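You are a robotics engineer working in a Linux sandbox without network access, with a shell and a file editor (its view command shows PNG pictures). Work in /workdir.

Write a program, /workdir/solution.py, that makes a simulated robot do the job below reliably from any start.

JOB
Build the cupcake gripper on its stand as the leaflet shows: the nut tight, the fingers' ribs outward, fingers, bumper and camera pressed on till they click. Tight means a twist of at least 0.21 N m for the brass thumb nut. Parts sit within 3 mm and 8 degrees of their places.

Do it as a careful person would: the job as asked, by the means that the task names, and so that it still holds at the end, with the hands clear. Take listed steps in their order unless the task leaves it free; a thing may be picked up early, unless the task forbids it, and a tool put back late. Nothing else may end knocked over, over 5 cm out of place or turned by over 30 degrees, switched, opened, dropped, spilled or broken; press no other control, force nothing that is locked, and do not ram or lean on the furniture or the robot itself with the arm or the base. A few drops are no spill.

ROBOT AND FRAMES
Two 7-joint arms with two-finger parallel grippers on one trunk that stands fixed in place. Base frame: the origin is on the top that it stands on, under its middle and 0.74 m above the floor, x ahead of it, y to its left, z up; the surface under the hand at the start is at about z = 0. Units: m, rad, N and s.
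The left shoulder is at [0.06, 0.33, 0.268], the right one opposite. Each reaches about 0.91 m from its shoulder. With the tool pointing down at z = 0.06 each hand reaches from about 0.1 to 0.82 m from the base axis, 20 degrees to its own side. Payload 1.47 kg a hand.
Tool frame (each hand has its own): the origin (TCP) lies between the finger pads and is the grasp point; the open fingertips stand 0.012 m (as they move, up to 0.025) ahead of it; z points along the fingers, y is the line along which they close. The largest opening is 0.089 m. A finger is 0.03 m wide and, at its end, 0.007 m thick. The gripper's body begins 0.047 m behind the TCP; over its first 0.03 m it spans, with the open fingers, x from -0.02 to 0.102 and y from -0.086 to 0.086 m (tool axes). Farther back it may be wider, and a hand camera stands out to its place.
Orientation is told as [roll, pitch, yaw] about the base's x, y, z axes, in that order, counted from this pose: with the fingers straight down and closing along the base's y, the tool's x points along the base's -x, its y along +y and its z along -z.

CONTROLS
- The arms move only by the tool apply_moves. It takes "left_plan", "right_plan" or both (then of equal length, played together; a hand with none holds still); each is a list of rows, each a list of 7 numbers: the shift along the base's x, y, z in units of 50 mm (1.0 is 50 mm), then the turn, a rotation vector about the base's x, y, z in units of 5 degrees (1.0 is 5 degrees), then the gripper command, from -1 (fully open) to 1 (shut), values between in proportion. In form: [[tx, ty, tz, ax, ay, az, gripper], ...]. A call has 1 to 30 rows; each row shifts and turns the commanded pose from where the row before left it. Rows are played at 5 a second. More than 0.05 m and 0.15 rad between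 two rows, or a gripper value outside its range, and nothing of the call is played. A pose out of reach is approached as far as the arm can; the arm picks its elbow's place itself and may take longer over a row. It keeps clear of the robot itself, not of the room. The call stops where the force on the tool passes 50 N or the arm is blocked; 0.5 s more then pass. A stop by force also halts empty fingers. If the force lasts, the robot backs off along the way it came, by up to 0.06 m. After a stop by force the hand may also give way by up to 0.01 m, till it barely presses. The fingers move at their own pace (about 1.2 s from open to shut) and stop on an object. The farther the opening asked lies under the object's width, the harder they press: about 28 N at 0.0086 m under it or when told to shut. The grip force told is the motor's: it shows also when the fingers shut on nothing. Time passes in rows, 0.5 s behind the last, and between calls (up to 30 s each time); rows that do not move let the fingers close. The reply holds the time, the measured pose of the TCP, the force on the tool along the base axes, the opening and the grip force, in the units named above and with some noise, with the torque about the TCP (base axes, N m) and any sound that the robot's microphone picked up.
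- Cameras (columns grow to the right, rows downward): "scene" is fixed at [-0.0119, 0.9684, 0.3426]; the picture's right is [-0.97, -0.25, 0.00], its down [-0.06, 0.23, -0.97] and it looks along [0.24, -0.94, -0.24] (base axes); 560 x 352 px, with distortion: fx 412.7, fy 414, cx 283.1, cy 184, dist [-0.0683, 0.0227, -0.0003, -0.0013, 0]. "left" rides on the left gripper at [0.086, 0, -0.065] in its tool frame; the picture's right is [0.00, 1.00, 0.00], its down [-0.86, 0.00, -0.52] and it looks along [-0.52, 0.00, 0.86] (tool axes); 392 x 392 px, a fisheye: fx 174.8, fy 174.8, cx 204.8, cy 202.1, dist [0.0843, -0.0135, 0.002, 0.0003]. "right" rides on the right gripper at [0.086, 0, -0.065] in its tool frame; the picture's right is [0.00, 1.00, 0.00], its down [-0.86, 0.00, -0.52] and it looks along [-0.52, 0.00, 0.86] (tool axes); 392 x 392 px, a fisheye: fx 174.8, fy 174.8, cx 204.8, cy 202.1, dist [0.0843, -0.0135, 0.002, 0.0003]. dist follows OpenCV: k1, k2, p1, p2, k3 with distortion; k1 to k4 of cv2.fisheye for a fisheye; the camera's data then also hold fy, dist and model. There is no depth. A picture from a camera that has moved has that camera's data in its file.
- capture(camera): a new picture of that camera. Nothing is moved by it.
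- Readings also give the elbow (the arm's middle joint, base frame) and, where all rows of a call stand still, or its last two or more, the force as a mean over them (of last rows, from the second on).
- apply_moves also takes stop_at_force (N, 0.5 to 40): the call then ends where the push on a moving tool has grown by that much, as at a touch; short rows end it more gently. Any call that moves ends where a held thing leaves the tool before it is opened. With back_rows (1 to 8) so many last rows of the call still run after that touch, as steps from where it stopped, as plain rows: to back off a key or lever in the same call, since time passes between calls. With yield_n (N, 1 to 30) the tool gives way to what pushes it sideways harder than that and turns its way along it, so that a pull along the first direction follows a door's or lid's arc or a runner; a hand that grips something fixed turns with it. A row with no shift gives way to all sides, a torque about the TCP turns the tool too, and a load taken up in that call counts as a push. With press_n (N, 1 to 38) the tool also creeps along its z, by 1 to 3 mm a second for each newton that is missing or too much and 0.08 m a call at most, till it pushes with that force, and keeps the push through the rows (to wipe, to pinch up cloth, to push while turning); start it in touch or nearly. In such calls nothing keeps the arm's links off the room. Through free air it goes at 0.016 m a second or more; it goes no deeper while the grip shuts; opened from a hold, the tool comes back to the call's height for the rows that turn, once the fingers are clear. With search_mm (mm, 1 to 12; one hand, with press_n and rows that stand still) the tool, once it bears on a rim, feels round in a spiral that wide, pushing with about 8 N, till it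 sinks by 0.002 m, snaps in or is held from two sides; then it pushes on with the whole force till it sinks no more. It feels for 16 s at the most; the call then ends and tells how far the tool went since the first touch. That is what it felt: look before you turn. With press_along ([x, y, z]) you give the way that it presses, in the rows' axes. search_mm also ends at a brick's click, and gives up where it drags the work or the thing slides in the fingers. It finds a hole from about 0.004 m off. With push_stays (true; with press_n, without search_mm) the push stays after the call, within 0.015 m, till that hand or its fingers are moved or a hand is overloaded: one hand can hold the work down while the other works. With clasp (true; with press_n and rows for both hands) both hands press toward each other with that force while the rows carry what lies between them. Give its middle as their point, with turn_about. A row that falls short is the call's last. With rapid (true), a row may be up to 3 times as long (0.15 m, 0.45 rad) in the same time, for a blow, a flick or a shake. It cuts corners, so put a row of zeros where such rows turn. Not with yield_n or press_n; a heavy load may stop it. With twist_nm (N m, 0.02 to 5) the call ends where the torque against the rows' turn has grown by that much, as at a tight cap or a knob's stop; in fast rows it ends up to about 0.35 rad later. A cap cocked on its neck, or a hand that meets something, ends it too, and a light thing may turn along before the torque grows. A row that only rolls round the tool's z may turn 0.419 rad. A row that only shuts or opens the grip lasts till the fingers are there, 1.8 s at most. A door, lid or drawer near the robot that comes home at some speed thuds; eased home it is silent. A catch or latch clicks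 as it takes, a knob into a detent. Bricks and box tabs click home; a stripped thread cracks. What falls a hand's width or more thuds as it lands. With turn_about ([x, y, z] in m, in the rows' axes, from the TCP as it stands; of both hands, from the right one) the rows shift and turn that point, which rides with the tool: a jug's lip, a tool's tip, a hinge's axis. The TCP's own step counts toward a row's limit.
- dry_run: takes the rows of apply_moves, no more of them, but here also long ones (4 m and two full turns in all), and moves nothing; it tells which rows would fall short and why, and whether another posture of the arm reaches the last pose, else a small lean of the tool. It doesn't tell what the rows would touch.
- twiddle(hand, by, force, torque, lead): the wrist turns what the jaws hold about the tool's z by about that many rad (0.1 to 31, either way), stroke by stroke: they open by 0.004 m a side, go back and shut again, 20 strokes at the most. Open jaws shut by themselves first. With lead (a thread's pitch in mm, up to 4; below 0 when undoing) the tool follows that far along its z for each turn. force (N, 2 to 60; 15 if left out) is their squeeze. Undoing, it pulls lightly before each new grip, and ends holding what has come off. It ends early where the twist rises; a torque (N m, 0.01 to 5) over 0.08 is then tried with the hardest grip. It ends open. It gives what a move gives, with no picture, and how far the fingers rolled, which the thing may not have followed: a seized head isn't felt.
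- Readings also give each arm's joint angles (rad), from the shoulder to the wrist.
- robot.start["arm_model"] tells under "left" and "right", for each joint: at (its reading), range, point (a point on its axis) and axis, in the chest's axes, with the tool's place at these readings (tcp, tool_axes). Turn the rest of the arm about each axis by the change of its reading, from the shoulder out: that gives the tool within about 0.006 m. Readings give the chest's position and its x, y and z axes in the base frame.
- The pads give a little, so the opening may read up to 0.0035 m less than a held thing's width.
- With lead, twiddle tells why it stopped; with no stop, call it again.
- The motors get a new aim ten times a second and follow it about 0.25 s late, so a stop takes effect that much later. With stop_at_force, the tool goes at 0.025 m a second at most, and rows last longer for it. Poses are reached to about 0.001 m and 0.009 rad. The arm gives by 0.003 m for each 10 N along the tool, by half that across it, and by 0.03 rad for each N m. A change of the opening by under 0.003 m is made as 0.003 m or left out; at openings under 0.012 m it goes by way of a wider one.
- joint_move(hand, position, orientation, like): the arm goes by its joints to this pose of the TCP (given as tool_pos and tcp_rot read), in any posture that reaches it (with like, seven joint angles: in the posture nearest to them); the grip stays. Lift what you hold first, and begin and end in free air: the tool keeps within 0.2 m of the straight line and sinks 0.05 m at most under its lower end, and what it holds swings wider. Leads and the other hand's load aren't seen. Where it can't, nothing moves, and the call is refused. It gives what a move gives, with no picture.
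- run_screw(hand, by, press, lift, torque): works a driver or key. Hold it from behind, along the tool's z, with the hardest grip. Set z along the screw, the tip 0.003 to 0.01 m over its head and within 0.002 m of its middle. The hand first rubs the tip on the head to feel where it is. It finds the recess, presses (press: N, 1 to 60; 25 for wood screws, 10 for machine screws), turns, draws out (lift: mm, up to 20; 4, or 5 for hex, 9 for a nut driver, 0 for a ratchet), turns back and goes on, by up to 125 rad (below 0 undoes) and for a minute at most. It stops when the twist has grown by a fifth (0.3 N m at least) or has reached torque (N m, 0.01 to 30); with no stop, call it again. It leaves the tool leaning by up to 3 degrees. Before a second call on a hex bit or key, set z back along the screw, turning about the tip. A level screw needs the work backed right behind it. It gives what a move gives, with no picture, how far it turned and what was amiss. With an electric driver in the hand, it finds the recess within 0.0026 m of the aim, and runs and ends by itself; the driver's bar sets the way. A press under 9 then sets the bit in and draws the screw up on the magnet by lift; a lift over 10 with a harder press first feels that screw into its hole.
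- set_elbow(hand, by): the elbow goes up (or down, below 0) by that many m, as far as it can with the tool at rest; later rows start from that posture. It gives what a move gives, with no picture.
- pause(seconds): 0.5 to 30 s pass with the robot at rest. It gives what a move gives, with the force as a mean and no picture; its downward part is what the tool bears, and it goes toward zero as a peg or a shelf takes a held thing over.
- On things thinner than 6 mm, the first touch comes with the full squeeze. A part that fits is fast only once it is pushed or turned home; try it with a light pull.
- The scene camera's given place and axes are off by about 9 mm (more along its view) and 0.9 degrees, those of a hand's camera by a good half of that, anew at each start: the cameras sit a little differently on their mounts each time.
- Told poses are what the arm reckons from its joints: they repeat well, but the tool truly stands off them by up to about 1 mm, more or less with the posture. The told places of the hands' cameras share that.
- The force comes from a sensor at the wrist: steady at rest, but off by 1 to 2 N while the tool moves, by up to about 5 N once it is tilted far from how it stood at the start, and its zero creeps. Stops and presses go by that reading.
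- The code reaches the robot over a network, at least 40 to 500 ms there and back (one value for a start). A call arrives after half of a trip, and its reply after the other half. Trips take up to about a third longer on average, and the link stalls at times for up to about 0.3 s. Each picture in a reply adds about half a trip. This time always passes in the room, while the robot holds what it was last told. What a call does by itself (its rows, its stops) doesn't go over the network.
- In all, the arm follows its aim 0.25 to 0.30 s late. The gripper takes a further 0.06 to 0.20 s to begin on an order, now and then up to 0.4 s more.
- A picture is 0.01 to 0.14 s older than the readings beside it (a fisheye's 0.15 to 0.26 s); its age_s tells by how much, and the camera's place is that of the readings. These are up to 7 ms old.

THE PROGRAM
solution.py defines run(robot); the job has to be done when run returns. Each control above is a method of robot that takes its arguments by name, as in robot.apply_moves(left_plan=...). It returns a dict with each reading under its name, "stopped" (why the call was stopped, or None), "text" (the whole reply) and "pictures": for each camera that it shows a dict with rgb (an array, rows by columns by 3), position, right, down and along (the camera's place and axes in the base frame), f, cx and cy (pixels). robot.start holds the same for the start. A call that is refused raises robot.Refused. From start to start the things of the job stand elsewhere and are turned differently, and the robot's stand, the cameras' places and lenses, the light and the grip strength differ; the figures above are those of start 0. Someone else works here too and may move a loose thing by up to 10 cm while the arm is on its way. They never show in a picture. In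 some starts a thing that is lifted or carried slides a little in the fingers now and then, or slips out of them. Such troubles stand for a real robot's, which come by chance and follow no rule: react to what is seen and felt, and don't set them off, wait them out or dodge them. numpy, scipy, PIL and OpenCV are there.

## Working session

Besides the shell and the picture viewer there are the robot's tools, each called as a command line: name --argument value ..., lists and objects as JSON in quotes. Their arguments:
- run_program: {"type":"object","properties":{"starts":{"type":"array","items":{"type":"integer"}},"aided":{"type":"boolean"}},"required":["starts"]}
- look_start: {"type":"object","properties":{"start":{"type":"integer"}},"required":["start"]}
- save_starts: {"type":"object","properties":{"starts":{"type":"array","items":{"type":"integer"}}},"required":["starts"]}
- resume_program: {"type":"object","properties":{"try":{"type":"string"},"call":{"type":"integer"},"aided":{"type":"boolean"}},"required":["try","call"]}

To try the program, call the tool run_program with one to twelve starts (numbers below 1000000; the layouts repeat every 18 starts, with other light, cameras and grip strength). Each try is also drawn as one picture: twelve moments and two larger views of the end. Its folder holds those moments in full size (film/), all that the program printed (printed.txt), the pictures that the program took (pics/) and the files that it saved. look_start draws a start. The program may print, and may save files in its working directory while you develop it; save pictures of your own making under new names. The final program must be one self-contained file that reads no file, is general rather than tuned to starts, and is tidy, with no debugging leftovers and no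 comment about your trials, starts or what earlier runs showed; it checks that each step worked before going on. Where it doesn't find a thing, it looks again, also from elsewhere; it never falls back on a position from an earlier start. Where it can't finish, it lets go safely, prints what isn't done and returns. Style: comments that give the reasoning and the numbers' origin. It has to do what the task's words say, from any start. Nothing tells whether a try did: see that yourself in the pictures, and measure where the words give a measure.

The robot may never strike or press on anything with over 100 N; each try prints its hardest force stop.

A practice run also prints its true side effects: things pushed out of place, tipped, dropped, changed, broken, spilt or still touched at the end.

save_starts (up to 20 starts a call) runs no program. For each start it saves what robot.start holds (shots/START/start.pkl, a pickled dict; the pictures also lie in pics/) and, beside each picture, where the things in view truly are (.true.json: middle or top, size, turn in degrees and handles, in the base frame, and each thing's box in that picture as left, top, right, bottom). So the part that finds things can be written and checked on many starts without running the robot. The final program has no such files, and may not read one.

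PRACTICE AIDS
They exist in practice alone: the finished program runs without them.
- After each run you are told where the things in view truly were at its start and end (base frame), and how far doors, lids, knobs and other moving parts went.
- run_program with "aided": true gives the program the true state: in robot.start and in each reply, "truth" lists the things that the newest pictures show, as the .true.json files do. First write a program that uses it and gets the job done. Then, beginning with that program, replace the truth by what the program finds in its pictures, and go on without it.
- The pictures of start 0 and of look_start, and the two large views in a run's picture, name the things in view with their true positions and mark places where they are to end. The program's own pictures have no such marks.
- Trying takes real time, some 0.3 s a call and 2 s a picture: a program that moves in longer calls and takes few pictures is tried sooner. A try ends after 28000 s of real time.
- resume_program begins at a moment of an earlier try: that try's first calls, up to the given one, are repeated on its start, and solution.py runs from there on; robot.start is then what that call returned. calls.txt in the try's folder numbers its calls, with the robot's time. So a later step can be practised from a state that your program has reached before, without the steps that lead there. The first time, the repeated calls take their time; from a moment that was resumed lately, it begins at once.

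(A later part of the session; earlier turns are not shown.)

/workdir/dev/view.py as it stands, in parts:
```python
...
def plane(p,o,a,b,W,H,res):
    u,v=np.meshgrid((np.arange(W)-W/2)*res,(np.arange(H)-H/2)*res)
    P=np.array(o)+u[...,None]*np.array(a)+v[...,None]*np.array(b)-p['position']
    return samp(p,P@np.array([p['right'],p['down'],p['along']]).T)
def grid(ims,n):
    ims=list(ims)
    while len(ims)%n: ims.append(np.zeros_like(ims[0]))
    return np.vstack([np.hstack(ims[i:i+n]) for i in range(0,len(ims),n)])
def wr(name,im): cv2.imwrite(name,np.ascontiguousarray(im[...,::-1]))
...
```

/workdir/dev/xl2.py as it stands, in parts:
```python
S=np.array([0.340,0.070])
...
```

View /workdir/tmp/all0.png

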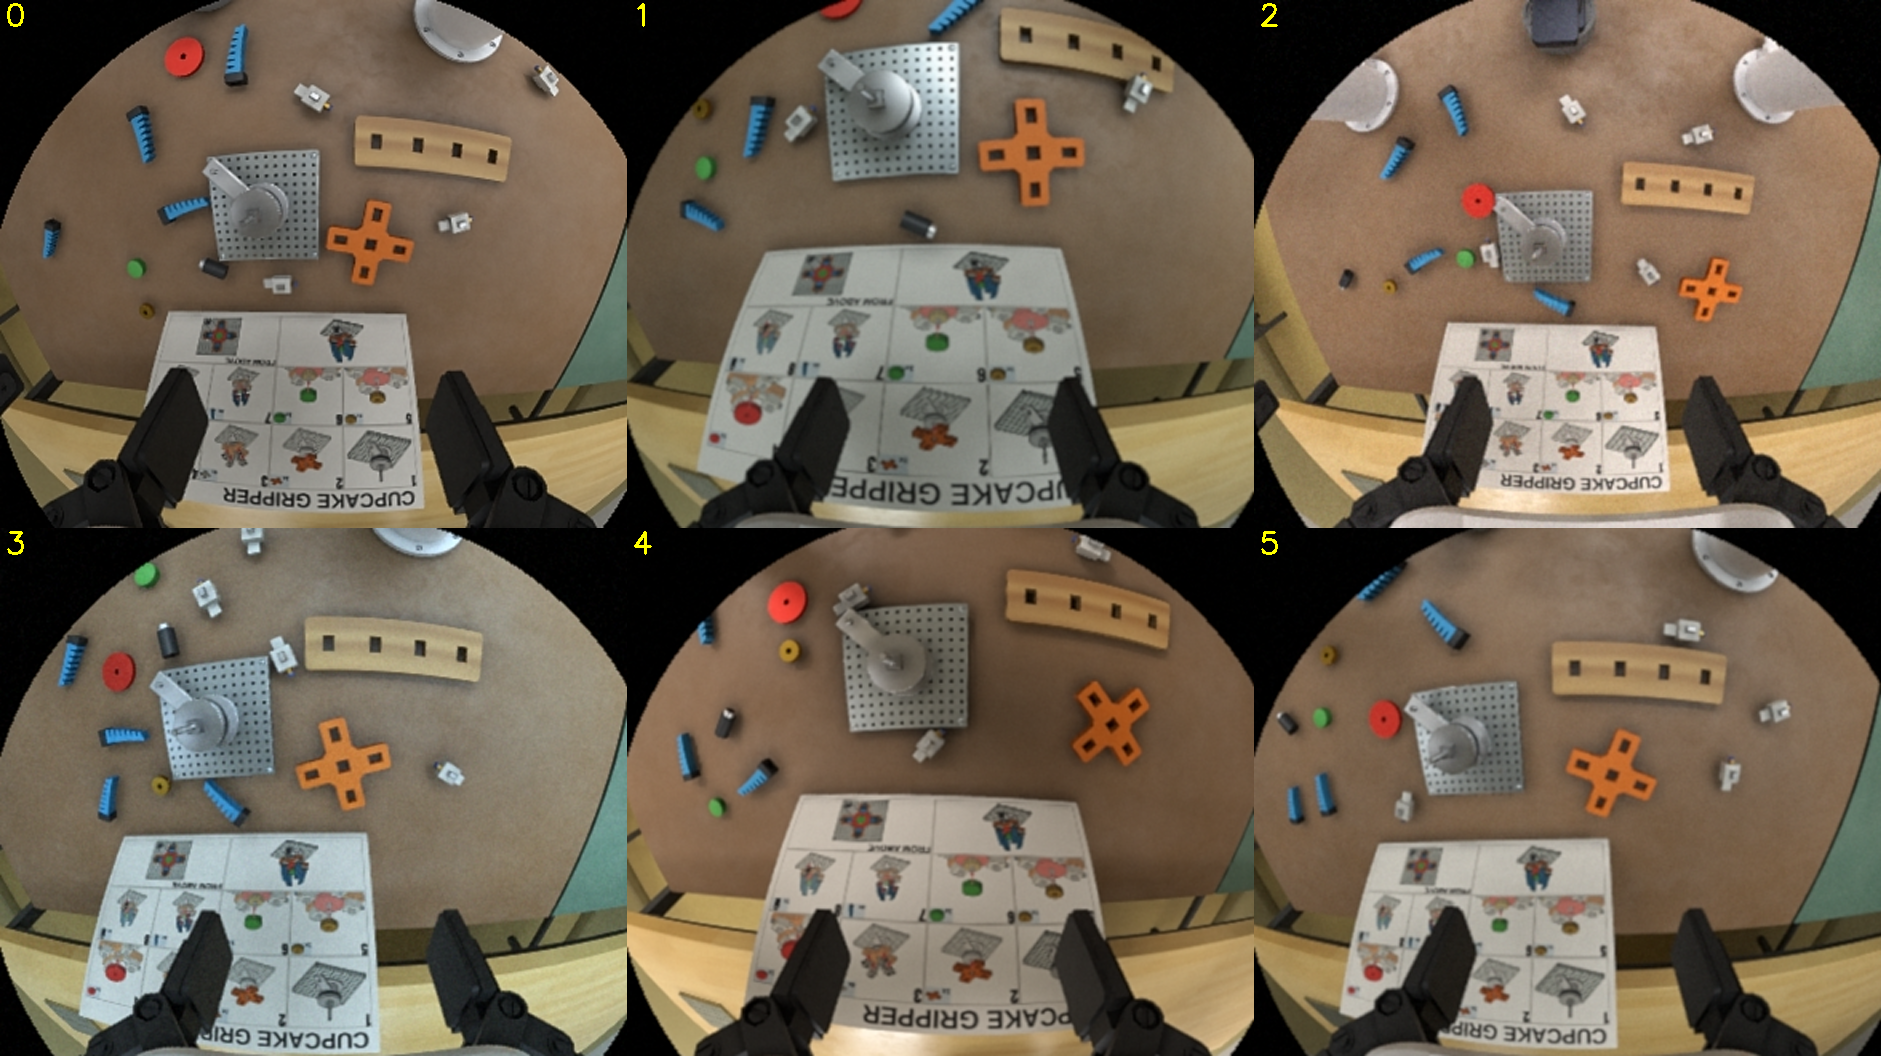

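View /workdir/tmp/b.png

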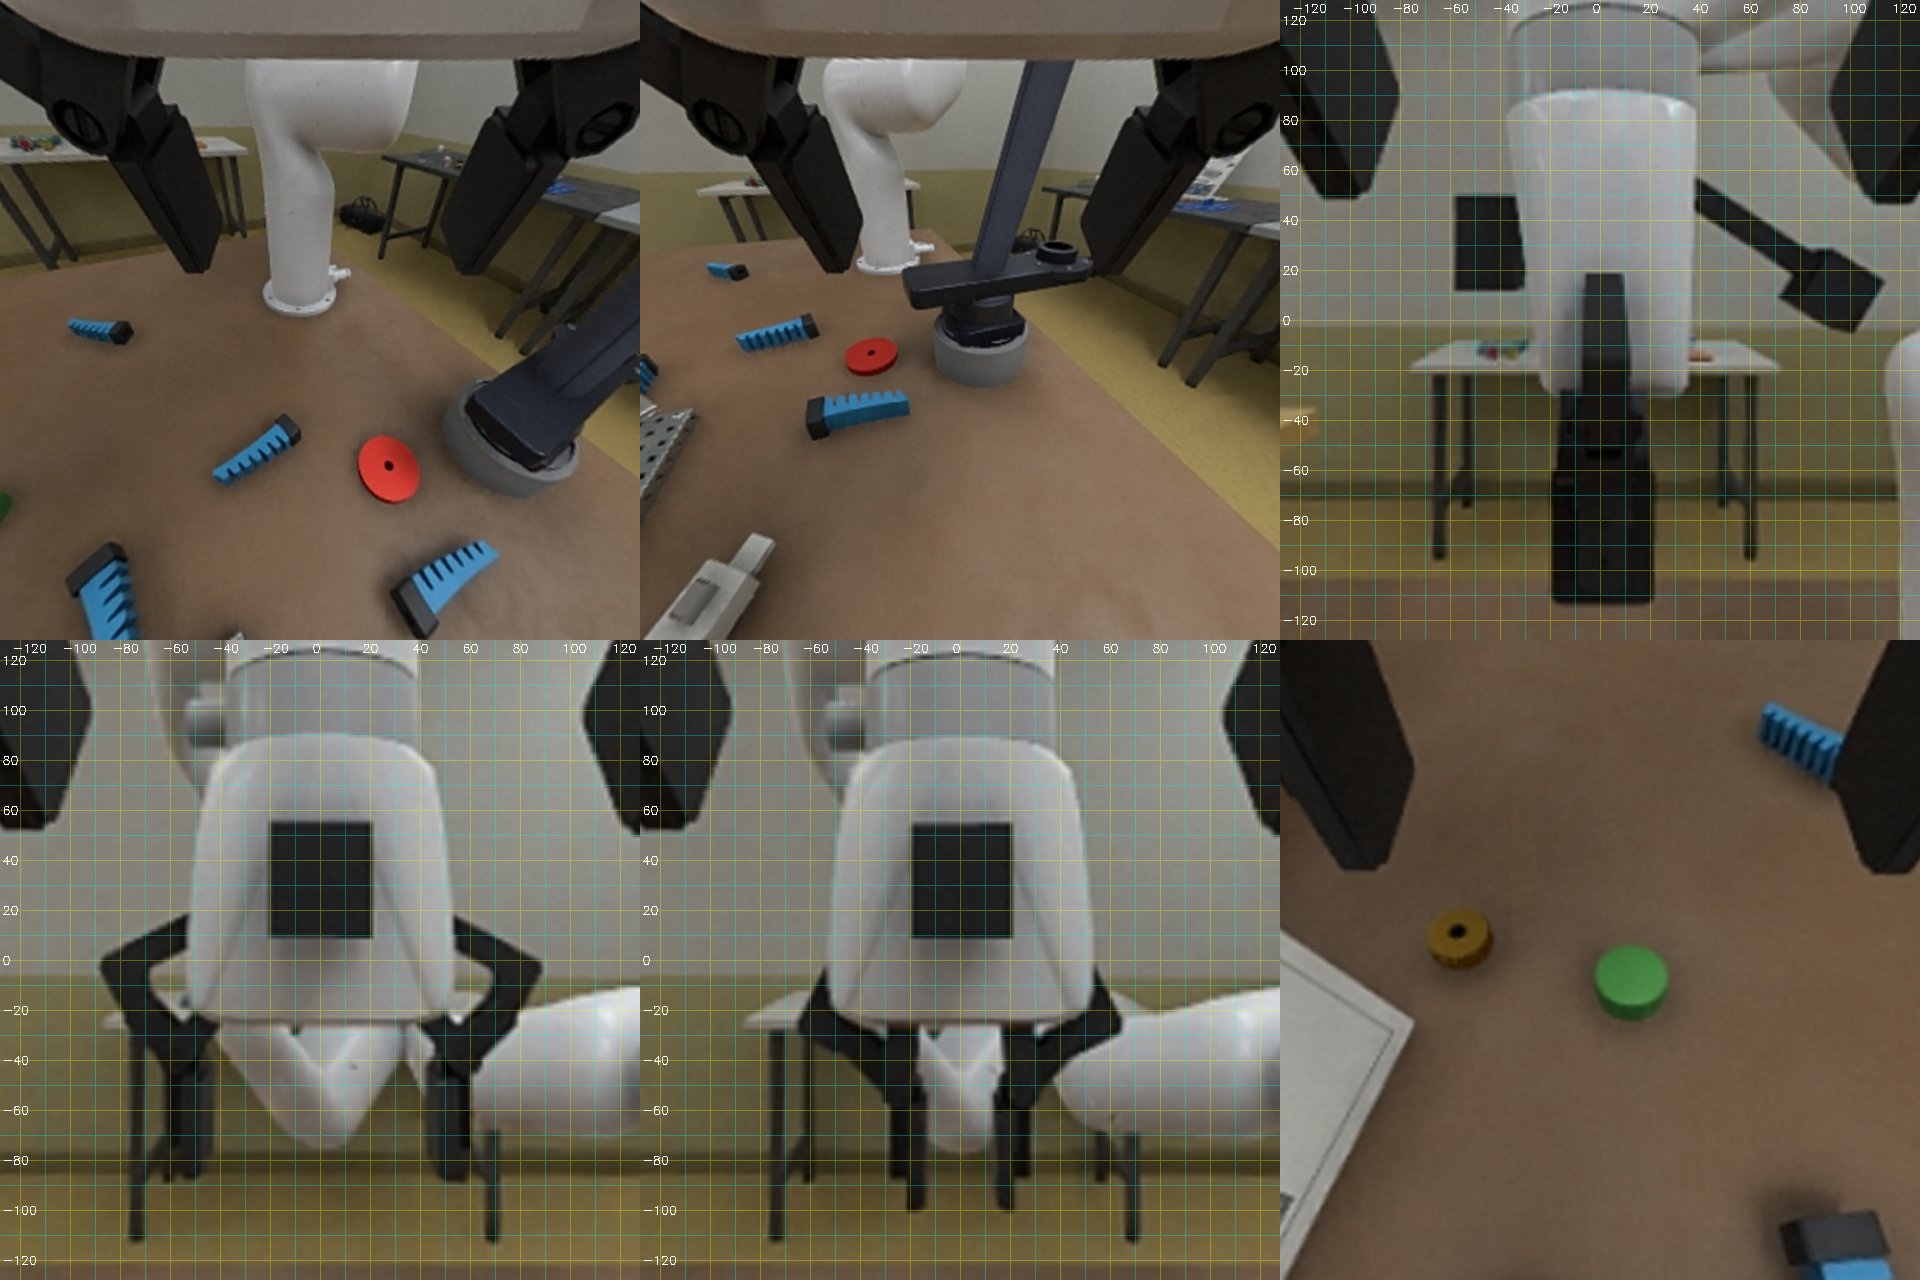

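```bash
cd /workdir && cat > dev/maps.py <<'E'
import json,numpy as np,cv2,pickle,sys
sys.path.insert(0,'dev')
from view import grid
def things(n):
    T=[]
    for c in ('left','right','scene'):
        for t in json.load(open(f'shots/{n}/pics/000_{c}.true.json'))['things']:
            if not any(u['name']==t['name'] and np.allclose(u['centre'],t['centre'],atol=3e-3) for u in T): T.append(t)
    return T
if __name__=='__main__':
    ims=[]
    col={'hub':(0,130,255),'mount':(255,255,255),'disc':(0,0,255),'nut':(0,180,200),'bumper':(0,200,0),'camera':(0,0,0),'blue':(255,120,0),'leaflet':(200,200,200),'board':(100,160,200)}
    for n in range(18):
        im=np.full((420,620,3),90,'u1'); f=lambda x,y:(int(310-y*330),int(360-x*330))
        for t in things(n):
            c=[v for k,v in col.items() if k in t['name']][0]; a=np.radians(t['yaw']); s=t['size'][:2]
            if 'blue' in t['name']: s=[0.029,0.078]
            if 'camera' in t['name']: s=[0.043,0.024]
            P=np.array([[1,1],[1,-1],[-1,-1],[-1,1]])*np.array(s)/2@np.array([[np.cos(a),np.sin(a)],[-np.sin(a),np.cos(a)]])+t['centre'][:2]
            cv2.polylines(im,[np.array([f(*p) for p in P])],True,c,2)
            if 'board' in t['name']:
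                b=a+np.pi/2; R=np.array([[np.cos(b),-np.sin(b)],[np.sin(b),np.cos(b)]]); S=np.array(t['centre'][:2])-R@[-0.09,0.235]
                P=np.array([[1,1],[1,-1],[-1,-1],[-1,1]])*0.076@R.T+S; cv2.polylines(im,[np.array([f(*p) for p in P])],True,(180,180,180),1)
                cv2.line(im,f(*S),f(*(S+R@[-0.06,-0.06])),(180,180,180),2); print(n,S.round(3),round(np.degrees(b)),len(things(n)))
        for y in (0.33,-0.33): cv2.circle(im,f(0.06,y),20,(255,255,255),1)
        cv2.circle(im,f(0,0),17,(0,0,0),1); cv2.putText(im,str(n),(5,25),0,1,(0,255,255),2); cv2.rectangle(im,(0,0),(619,419),(0,0,0),1)
        ims.append(im)
    cv2.imwrite('tmp/m0.png',grid(ims[:9],3)); cv2.imwrite('tmp/m1.png',grid(ims[9:],3))
E
python3 dev/maps.py; python3 -c "
import pickle
s=pickle.load(open('shots/0/start.pkl','rb'))
print(s['arm_model']); print(s.keys())
for n in range(18):
    s=pickle.load(open(f'shots/{n}/start.pkl','rb')); print(n,s['left_tool_pos'],s['left_tcp_rot'],s['right_tool_pos'],s['right_tcp_rot'],s['chest position'],s['pictures']['scene']['position'])
"
```

```text
0 [0.34 0.07] 0 15
1 [ 0.34 -0.08] 0 15
2 [ 0.34 -0.03] 0 15
3 [0.34 0.07] 0 15
4 [ 0.34 -0.08] 0 15
5 [ 0.34 -0.03] 0 15
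12 [0.36  0.092] -45 15
13 [ 0.34 -0.03] 0 15
14 [ 0.34 -0.13] 0 15
15 [ 0.403 -0.135] 45 15
16 [ 0.34 -0.18] 0 15
17 [0.29 0.12] 0 15
{'left': {'at': [1.09519, -0.49655, -0.42446, 2.10836, -0.19757, 1.49191, -2.40821], 'range': [[-3.05433, 3.05433], [-2.02458, 2.05949], [-3.05433, 3.05433], [-0.05236, 3.15905], [-3.05433, 3.05433], [-1.65806, 3.10669], [-3.05433, 3.05433]], 'point': [[0.06, 0.33, 0.0], [0.06, 0.33, 0.0], [-0.0039, 0.4541, 0.2576], [0.0346, 0.4266, 0.2804], [0.303, 0.2057, 0.3297], [0.303, 0.2057, 0.3297], [0.3596, 0.1547, 0.2329]], 'axis': [[0.0, 0.0, -1.0], [0.889, 0.4579, 0.0], [0.2182, -0.4236, -0.8792], [0.6443, 0.7392, -0.1963], [-0.7413, 0.6667, 0.0772], [0.6686, 0.7436, -0.0005], [-0.0008, 0.0014, 1.0]], 'slides': [False, False, False, False, False, False, False], 'tcp': [0.3597, 0.1545, 0.0831], 'tool_axes': [[-1.0, -0.001, -0.0008], [-0.001, 1.0, -0.0014], [0.0008, -0.0014, -1.0]]}, 'right': {'at': [0.8231, -0.31294, -0.17541, 2.05495, -0.05358, 1.39644, -2.47592], 'range': [[-3.05433, 3.05433], [-2.02458, 2.05949], [-3.05433, 3.05433], [-0.05236, 3.15905], [-3.05433, 3.05433], [-1.65806, 3.10669], [-3.05433, 3.05433]], 'point': [[0.06, -0.33, 0.0], [0.06, -0.33, 0.0], [-0.0013, -0.3961, 0.2788], [0.0388, -0.3663, 0.2947], [0.3173, -0.153, 0.3111], [0.3173, -0.153, 0.3111], [0.377, -0.1061, 0.214]], 'axis': [[0.0, 0.0, 1.0], [-0.7332, 0.68, 0.0], [-0.2093, -0.2257, 0.9514], [-0.6091, 0.7912, 0.0537], [0.7745, 0.6081, -0.1746], [-0.6174, 0.7866, 0.0009], [-0.0014, 0.0, -1.0]], 'slides': [False, False, False, False, False, False, False], 'tcp': [0.3768, -0.1061, 0.0642], 'tool_axes': [[-1.0, 0.0001, 0.0014], [0.0001, 1.0, 0.0], [-0.0014, 0.0, -1.0]]}}
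dict_keys(['stopped', 'text', 'time_s', 'left_tool_pos', 'left_tcp_rot', 'left_contact_force', 'left_ft_torque', 'left_width', 'left_grasp_force', 'left_joint angles', 'left_elbow', 'right_tool_pos', 'right_tcp_rot', 'right_contact_force', 'right_ft_torque', 'right_width', 'right_grasp_force', 'right_joint angles', 'right_elbow', 'chest position', 'chest axes', 'pictures', 'arm_model'])
0 [0.3598, 0.1545, 0.351] [-0.002, 0.0, 0.002] [0.3768, -0.1059, 0.3322] [0.0, 0.002, 0.0] [-0.0, 0.0, 0.2679] [-0.0119  0.9684  0.3426]
1 [0.4966, -0.0114, 0.2944] [0.0, 0.0, -0.002] [0.3679, -0.3915, 0.3134] [0.0, -0.002, 0.002] [0.0001, 0.0001, 0.268] [-0.0999 -0.9346  1.0834]
2 [0.3192, 0.0349, 0.395] [0.002, 0.0, 0.003] [0.3607, -0.2893, 0.3752] [0.002, 0.0, 0.002] [0.0, 0.0, 0.268] [0.0803 0.7381 0.6491]
3 [0.4071, 0.2198, 0.3171] [0.0, 0.0, 0.0] [0.3823, -0.0839, 0.3402] [0.0, 0.002, 0.002] [-0.0001, 0.0001, 0.2679] [0.034  0.8742 0.6429]
4 [0.4623, -0.0188, 0.3209] [0.0, 0.0, 0.0] [0.3711, -0.5083, 0.3352] [0.0, 0.003, 0.002] [0.0001, -0.0, 0.2681] [-0.5648 -1.174   1.224 ]
5 [0.3704, 0.1273, 0.3263] [0.0, 0.0, 0.002] [0.3753, -0.2701, 0.3248] [0.0, -0.002, 0.002] [-0.0001, 0.0001, 0.2681] [-0.2036 -0.4628  1.0226]
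6 [0.462, 0.0188, 0.3709] [0.0, -0.002, -0.002] [0.4585, -0.4449, 0.3242] [0.0, 0.0, 0.002] [0.0001, -0.0002, 0.2681] [-0.106  -0.9962  0.9994]
7 [0.3652, 0.141, 0.3759] [0.0, 0.0, 0.0] [0.409, -0.2166, 0.3102] [0.0, -0.001, 0.0] [-0.0, -0.0, 0.268] [1.3497 0.5532 1.0807]
8 [0.316, 0.0507, 0.3927] [0.0, 0.0, 0.0] [0.4066, -0.2213, 0.3311] [0.0, 0.0, 0.0] [0.0001, -0.0001, 0.268] [-0.1108 -0.4185  0.9706]
9 [0.3718, 0.1217, 0.401] [-0.004, 0.0, 0.0] [0.4267, -0.246, 0.38] [0.0, 0.0, -0.002] [-0.0001, 0.0001, 0.268] [ 0.5689 -0.7343  0.7425]
10 [0.3695, 0.13, 0.3135] [0.0, 0.0, 0.0] [0.3681, -0.1323, 0.3607] [0.0, 0.0, 0.0] [0.0001, 0.0, 0.2681] [1.1315 0.7309 0.6976]
11 [0.3787, 0.101, 0.3668] [-0.002, 0.0, 0.002] [0.4071, -0.2195, 0.3172] [0.0, 0.0, 0.0] [-0.0, -0.0001, 0.268] [-1.0279  0.2327  1.2862]
12 [0.336, 0.3189, 0.3529] [-0.002, 0.0, 0.0] [0.3862, -0.062, 0.2932] [0.002, 0.0, 0.0] [0.0002, 0.0, 0.2679] [-0.5793 -0.0111  1.1507]
13 [0.3822, 0.0879, 0.3948] [-0.002, -0.002, 0.003] [0.3915, -0.2466, 0.3224] [0.0, 0.002, -0.002] [-0.0, -0.0, 0.2679] [0.025  0.8242 0.5236]
14 [0.4627, -0.0143, 0.3625] [0.0, 0.0, 0.0] [0.3781, -0.5173, 0.3614] [0.0, 0.0, 0.0] [-0.0001, -0.0001, 0.2679] [ 0.0999 -0.9437  0.6718]
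15 [0.319, -0.0339, 0.3817] [-0.002, -0.001, 0.0] [0.3735, -0.4261, 0.3422] [0.0, 0.0, 0.0] [-0.0001, -0.0001, 0.268] [ 0.4535 -0.9776  0.7645]
16 [0.3188, -0.0314, 0.4021] [-0.002, 0.0, 0.002] [0.4446, -0.4537, 0.333] [-0.002, 0.0, 0.0] [-0.0, -0.0001, 0.2679] [ 0.0431 -0.8314  0.6197]
17 [0.3455, 0.3076, 0.3706] [0.002, 0.0, 0.0] [0.4564, -0.077, 0.3784] [0.0, -0.001, 0.002] [-0.0001, -0.0, 0.2679] [-0.1587 -0.2736  0.896 ]
```

View /workdir/tmp/m0.png

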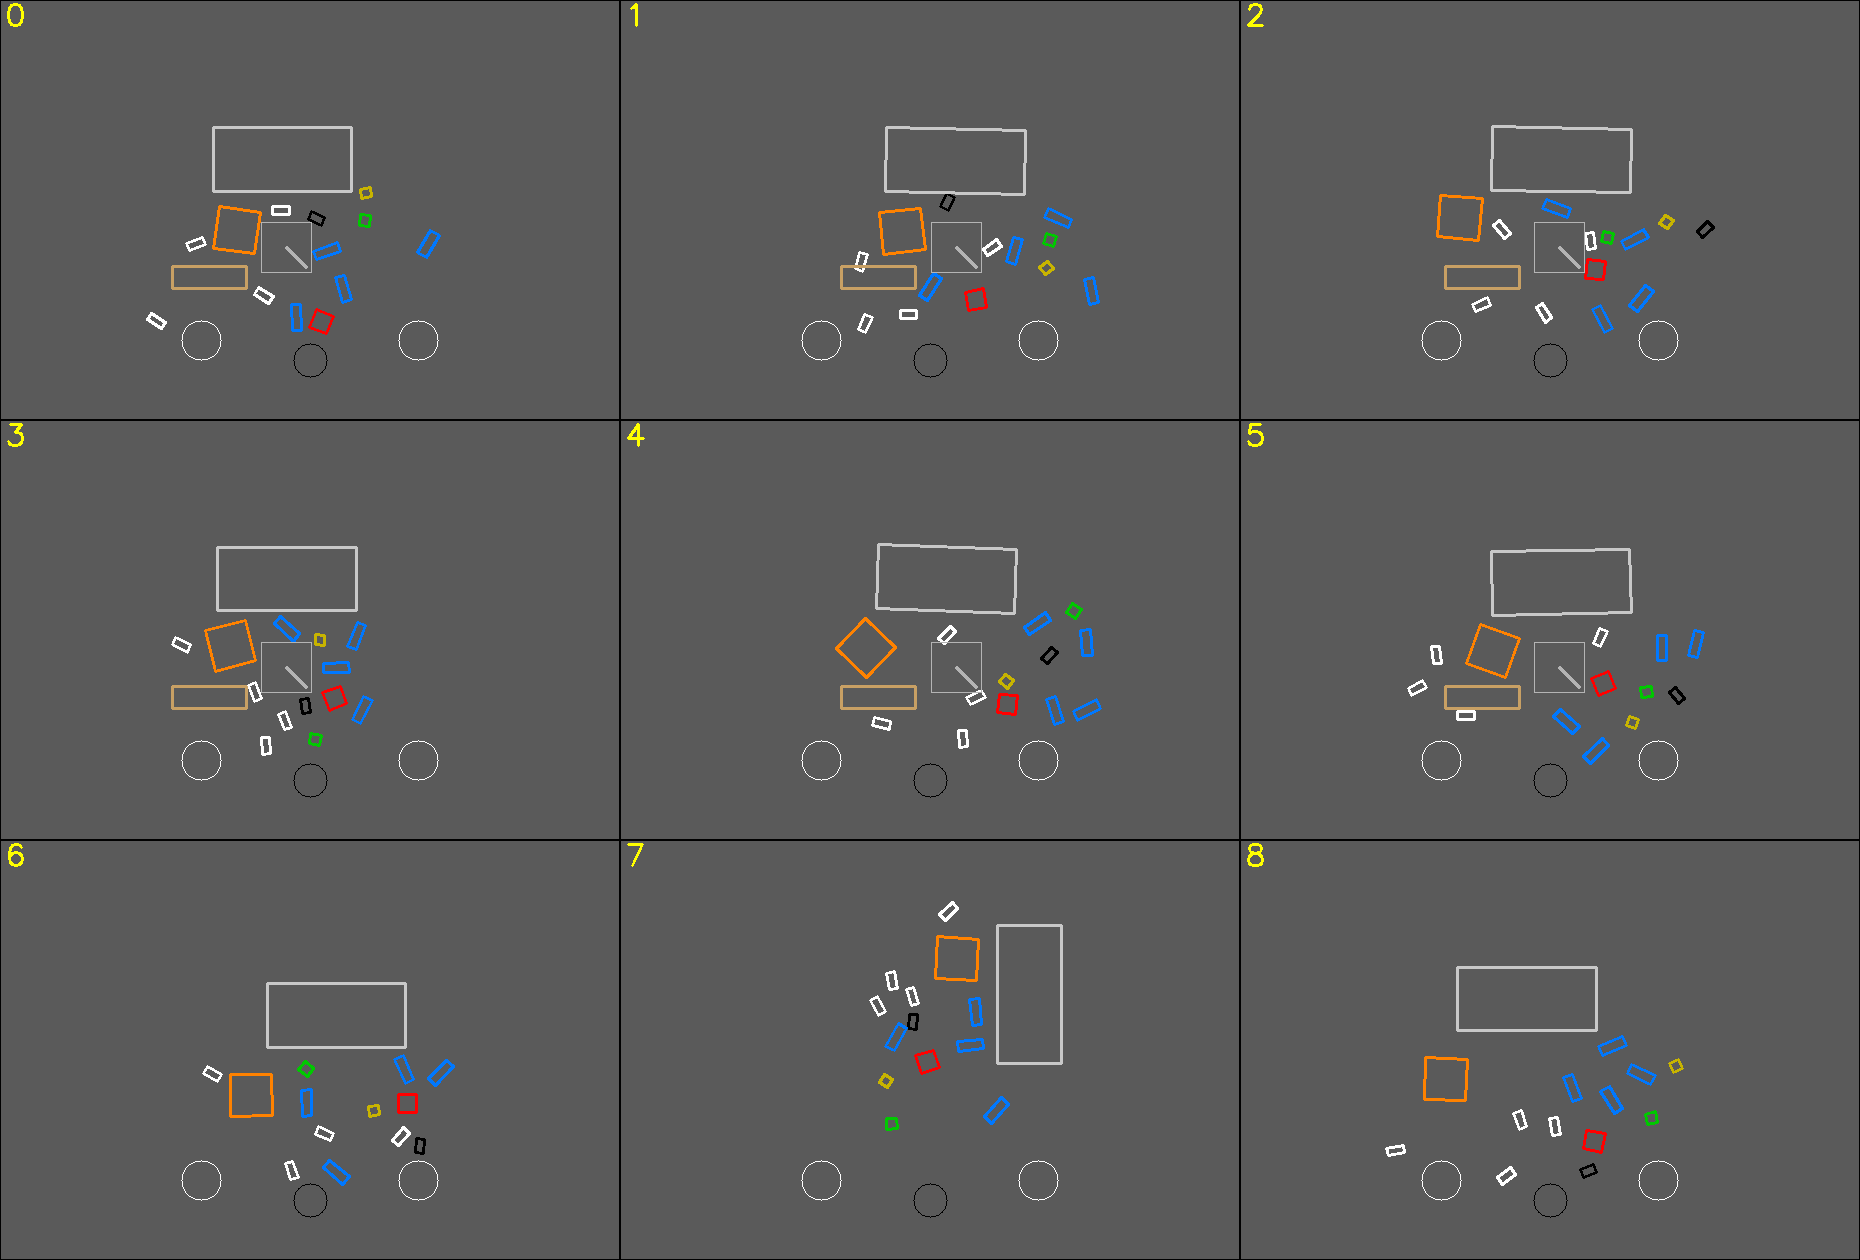

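View /workdir/tmp/m1.png

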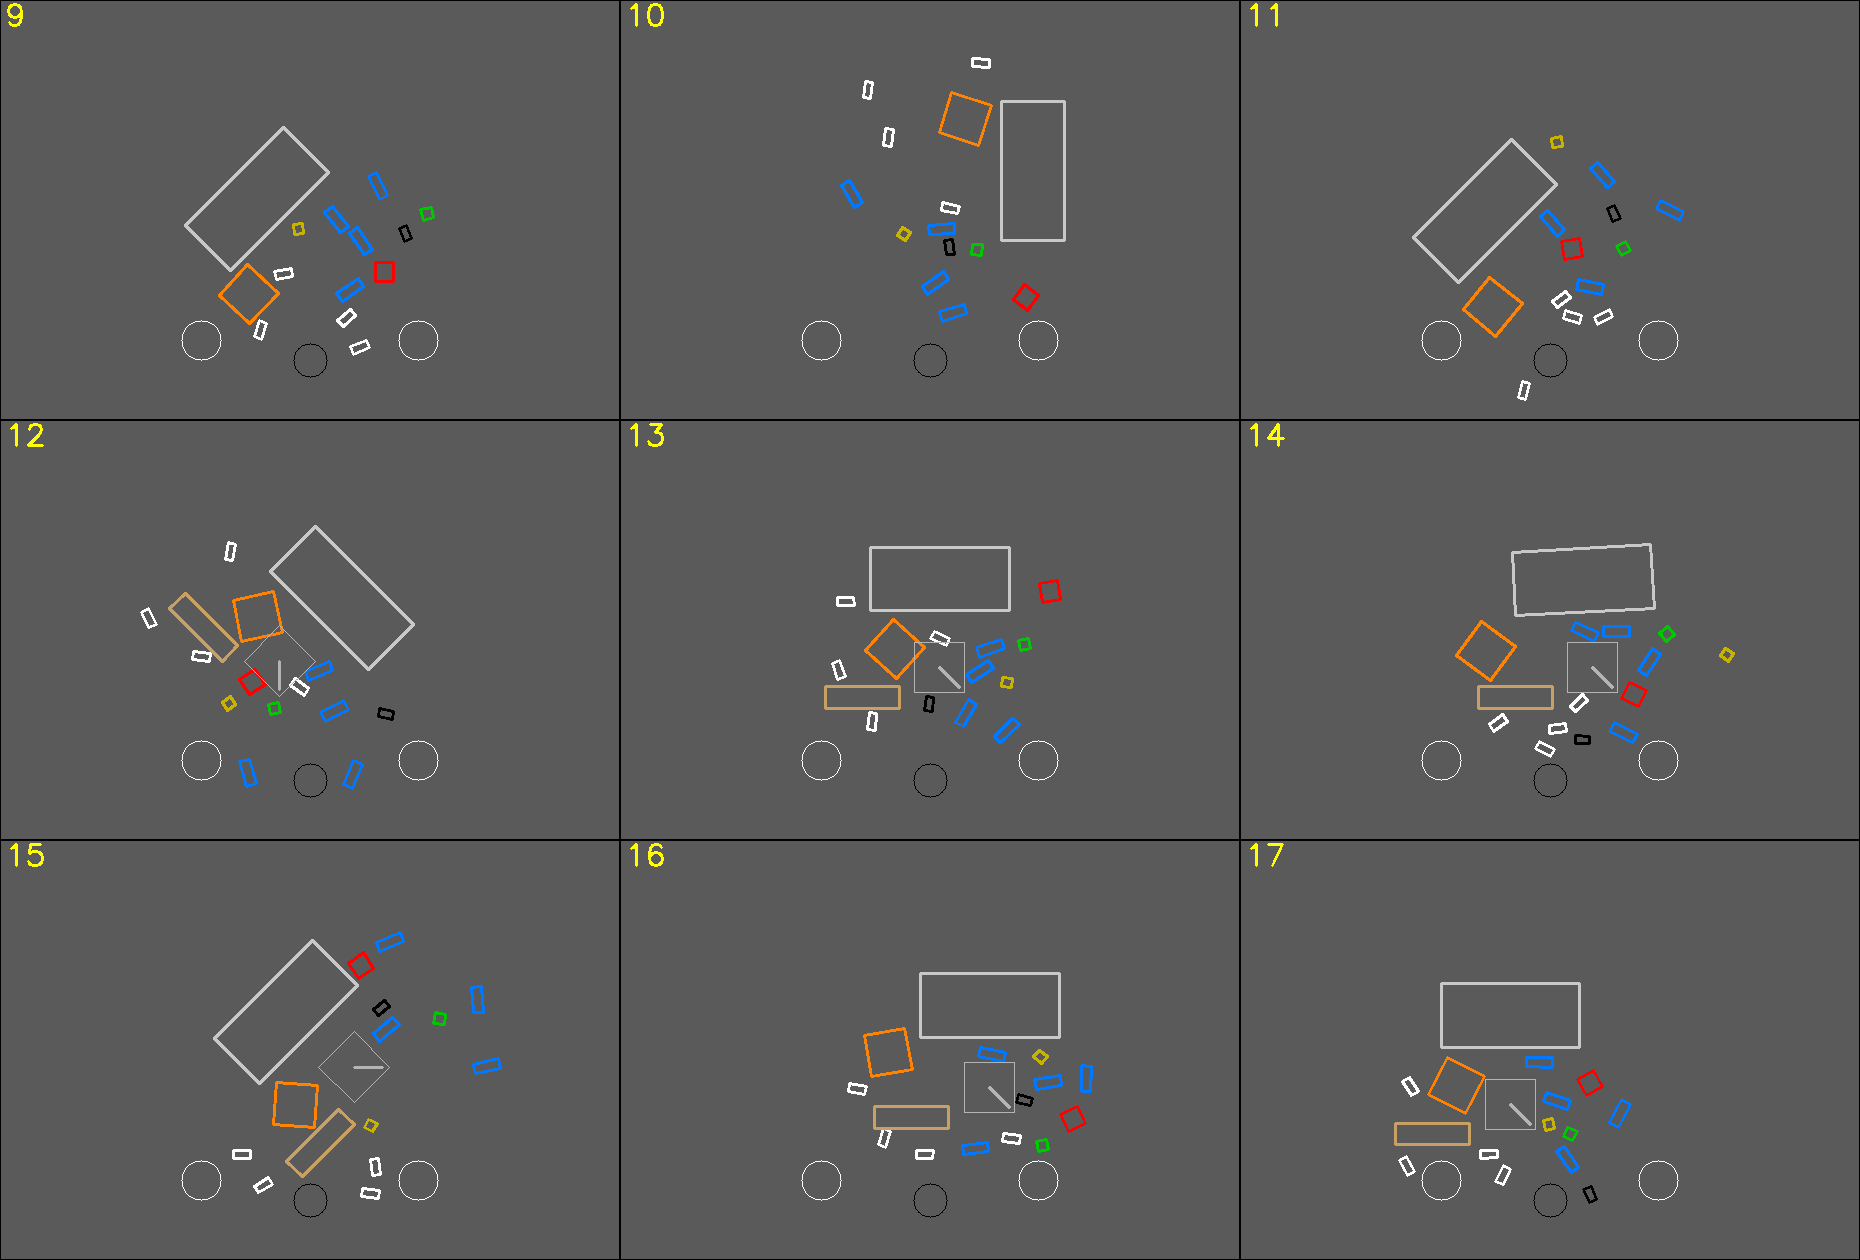

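View /workdir/tmp/all1.png

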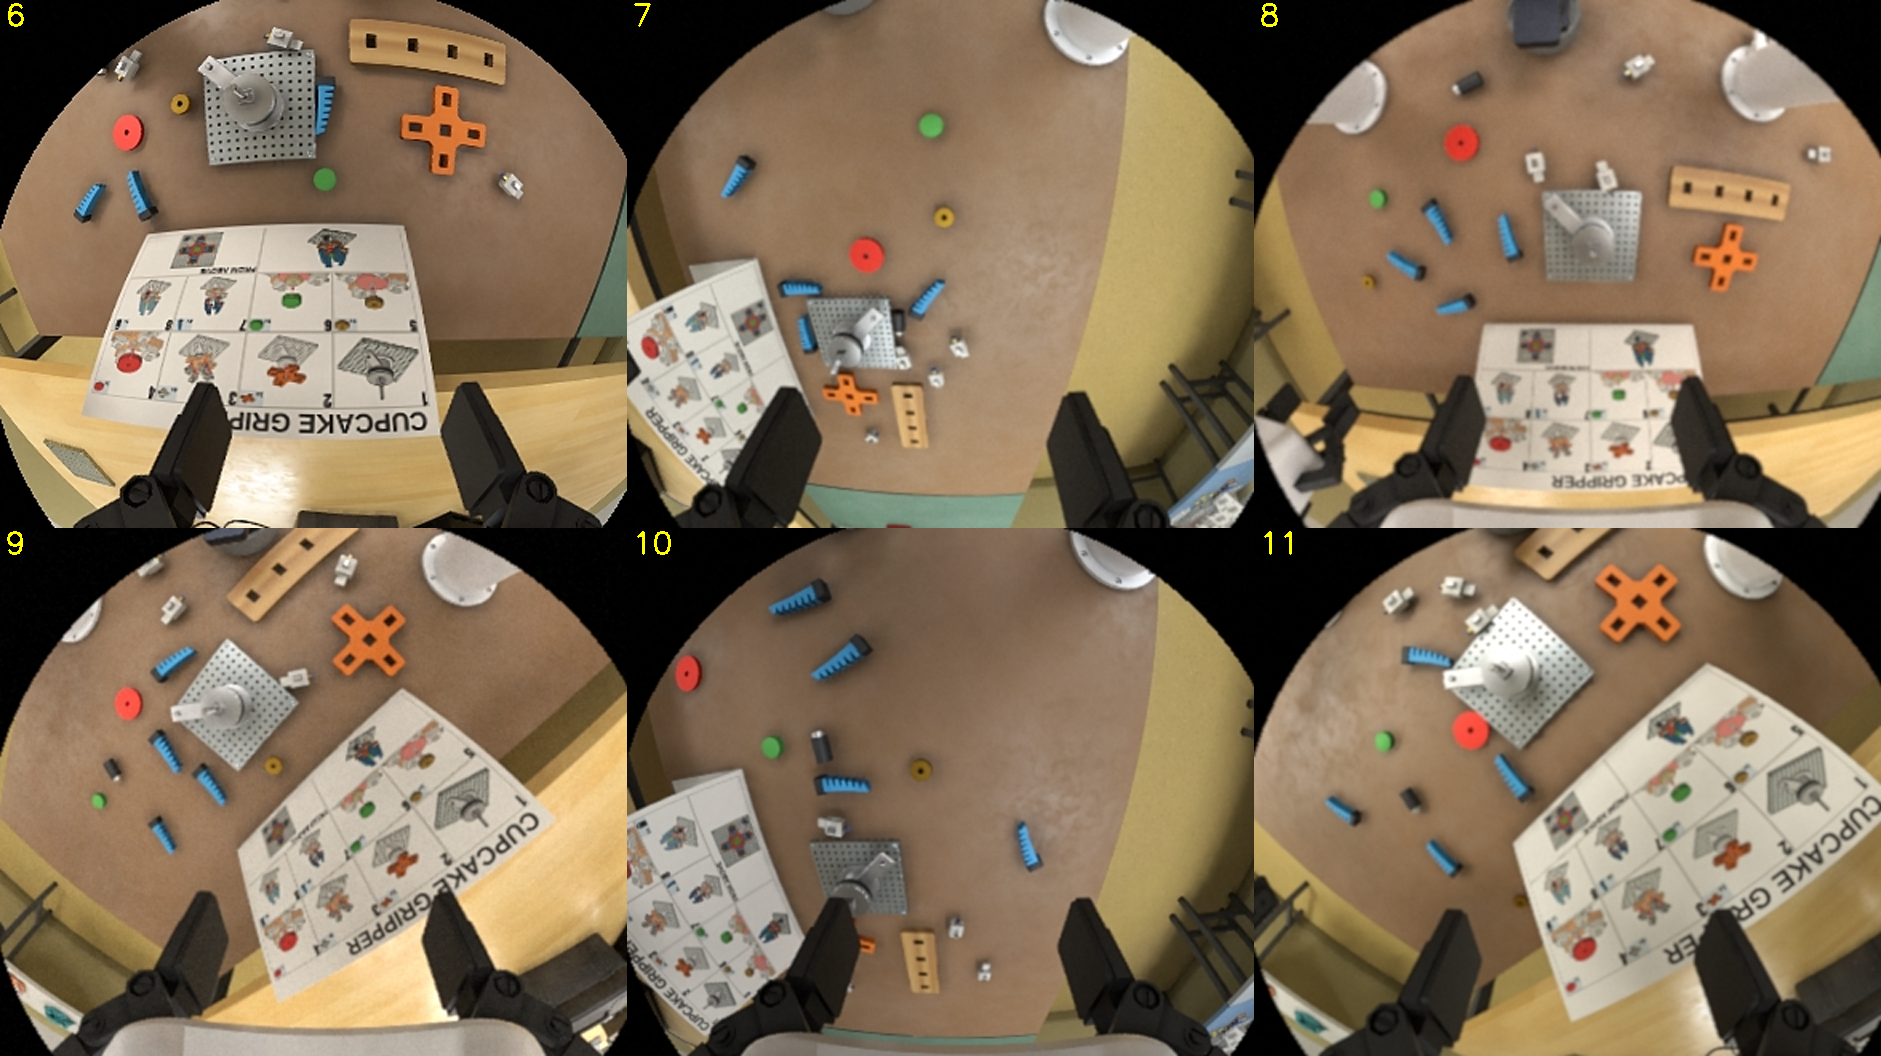

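View /workdir/tmp/all2.png

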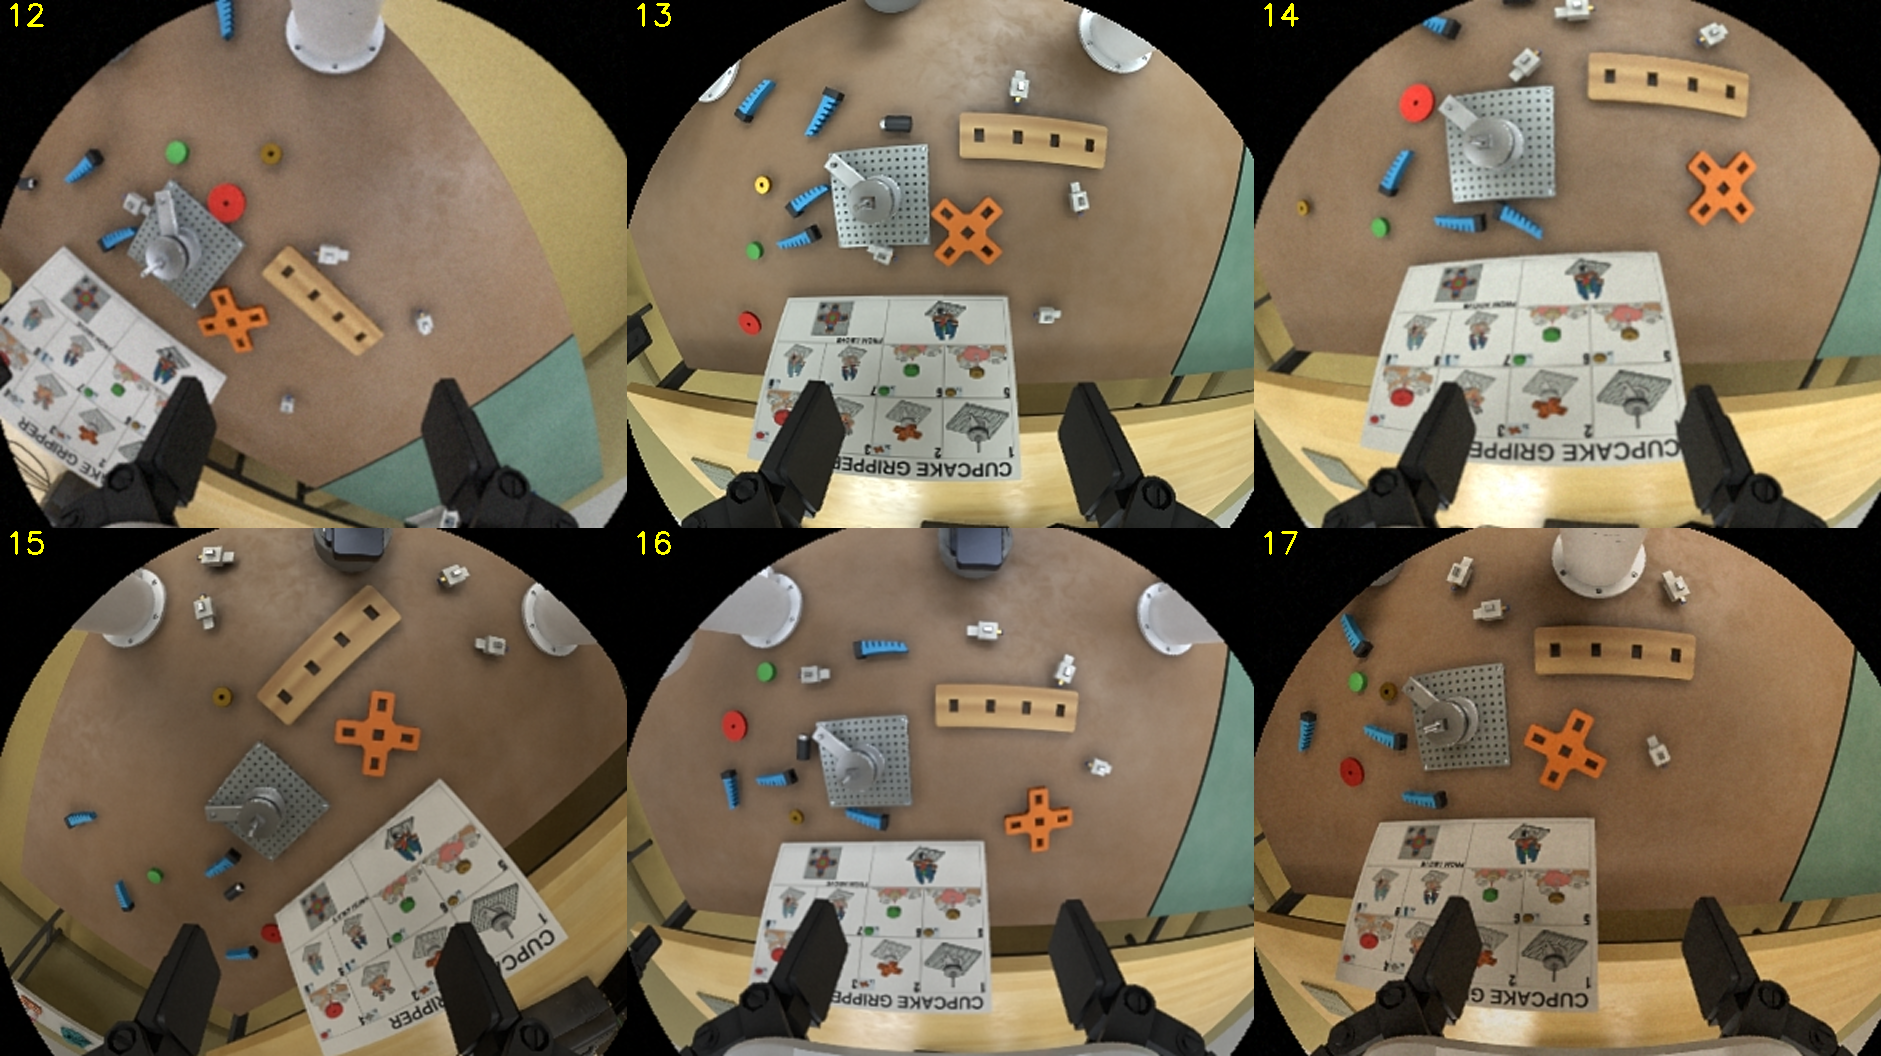

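```bash
cd /workdir && cat > /tmp/z.py <<'E'
import sys; sys.path.insert(0,'dev')
from view import *
from maps import things
ims=[]
for n,S in ((4,(0.34,-0.08)),(12,(0.36,0.092)),(13,(0.34,-0.03)),(11,(0.29,0.02)),(7,(0.52,-0.03)),(6,(0.29,-0.08))):
    s=pickle.load(open(f'shots/{n}/start.pkl','rb'))
    for c in ('left','right'):
        ims.append(plane(s['pictures'][c],[*S,0.01],[0,-1,0],[-1,0,0],460,460,0.0007))
    for t in things(n):
        if np.hypot(*(np.array(t['centre'][:2])-S))<0.13: print(n,t['name'],t['centre'],t['yaw'],t['tilt'],t['foot_top_z'])
wr('tmp/a.png',grid(ims,4))
E
python3 /tmp/z.py; grep -o '"name": "[a-z ]*"' shots/7/pics/000_left.true.json | sort | uniq -c
```

```text
4 white finger mount [0.25, -0.139, 0.019] 116.0 0 [0.0, 0.038]
4 white finger mount [0.439, -0.052, 0.019] 137.0 0 [0.0, 0.038]
12 white finger mount [0.282, 0.031, 0.019] -127.0 0 [0.0, 0.038]
12 red clamp disc [0.297, 0.175, 0.005] 33.0 0 [0.0, 0.009]
12 blue finger [0.33, -0.027, 0.011] -158.0 92 [-0.002, 0.024]
13 white finger mount [0.428, -0.031, 0.019] 65.0 0 [0.0, 0.038]
13 black camera [0.23, 0.002, 0.012] 175.0 90 [-0.001, 0.026]
13 blue finger [0.329, -0.151, 0.011] -147.0 92 [-0.002, 0.024]
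11 white finger mount [0.184, -0.035, 0.019] -53.0 0 [0.0, 0.038]
11 red clamp disc [0.337, -0.066, 0.005] 100.0 0 [0.0, 0.009]
11 blue finger [0.414, -0.008, 0.011] -49.0 92 [-0.002, 0.024]
7 white finger mount [0.616, 0.053, 0.019] 16.0 0 [0.0, 0.038]
7 red clamp disc [0.419, 0.008, 0.005] 18.0 0 [0.0, 0.009]
7 black camera [0.54, 0.051, 0.012] -2.0 90 [0.0, 0.024]
7 blue finger [0.569, -0.139, 0.011] -84.0 92 [-0.002, 0.024]
7 blue finger [0.469, -0.123, 0.011] -174.0 92 [-0.002, 0.024]
6 white finger mount [0.201, -0.044, 0.019] -112.0 0 [0.0, 0.038]
6 brass thumb nut [0.27, -0.194, 0.008] -84.0 0 [0.0, 0.016]
6 blue finger [0.294, 0.01, 0.011] 92.0 92 [-0.002, 0.024]
      1 "name": "black camera"
      4 "name": "blue finger"
      1 "name": "brass thumb nut"
      1 "name": "cupcake gripper leaflet"
      1 "name": "green palm bumper"
      1 "name": "orange cross hub"
      1 "name": "red clamp disc"
      4 "name": "white finger mount"
```

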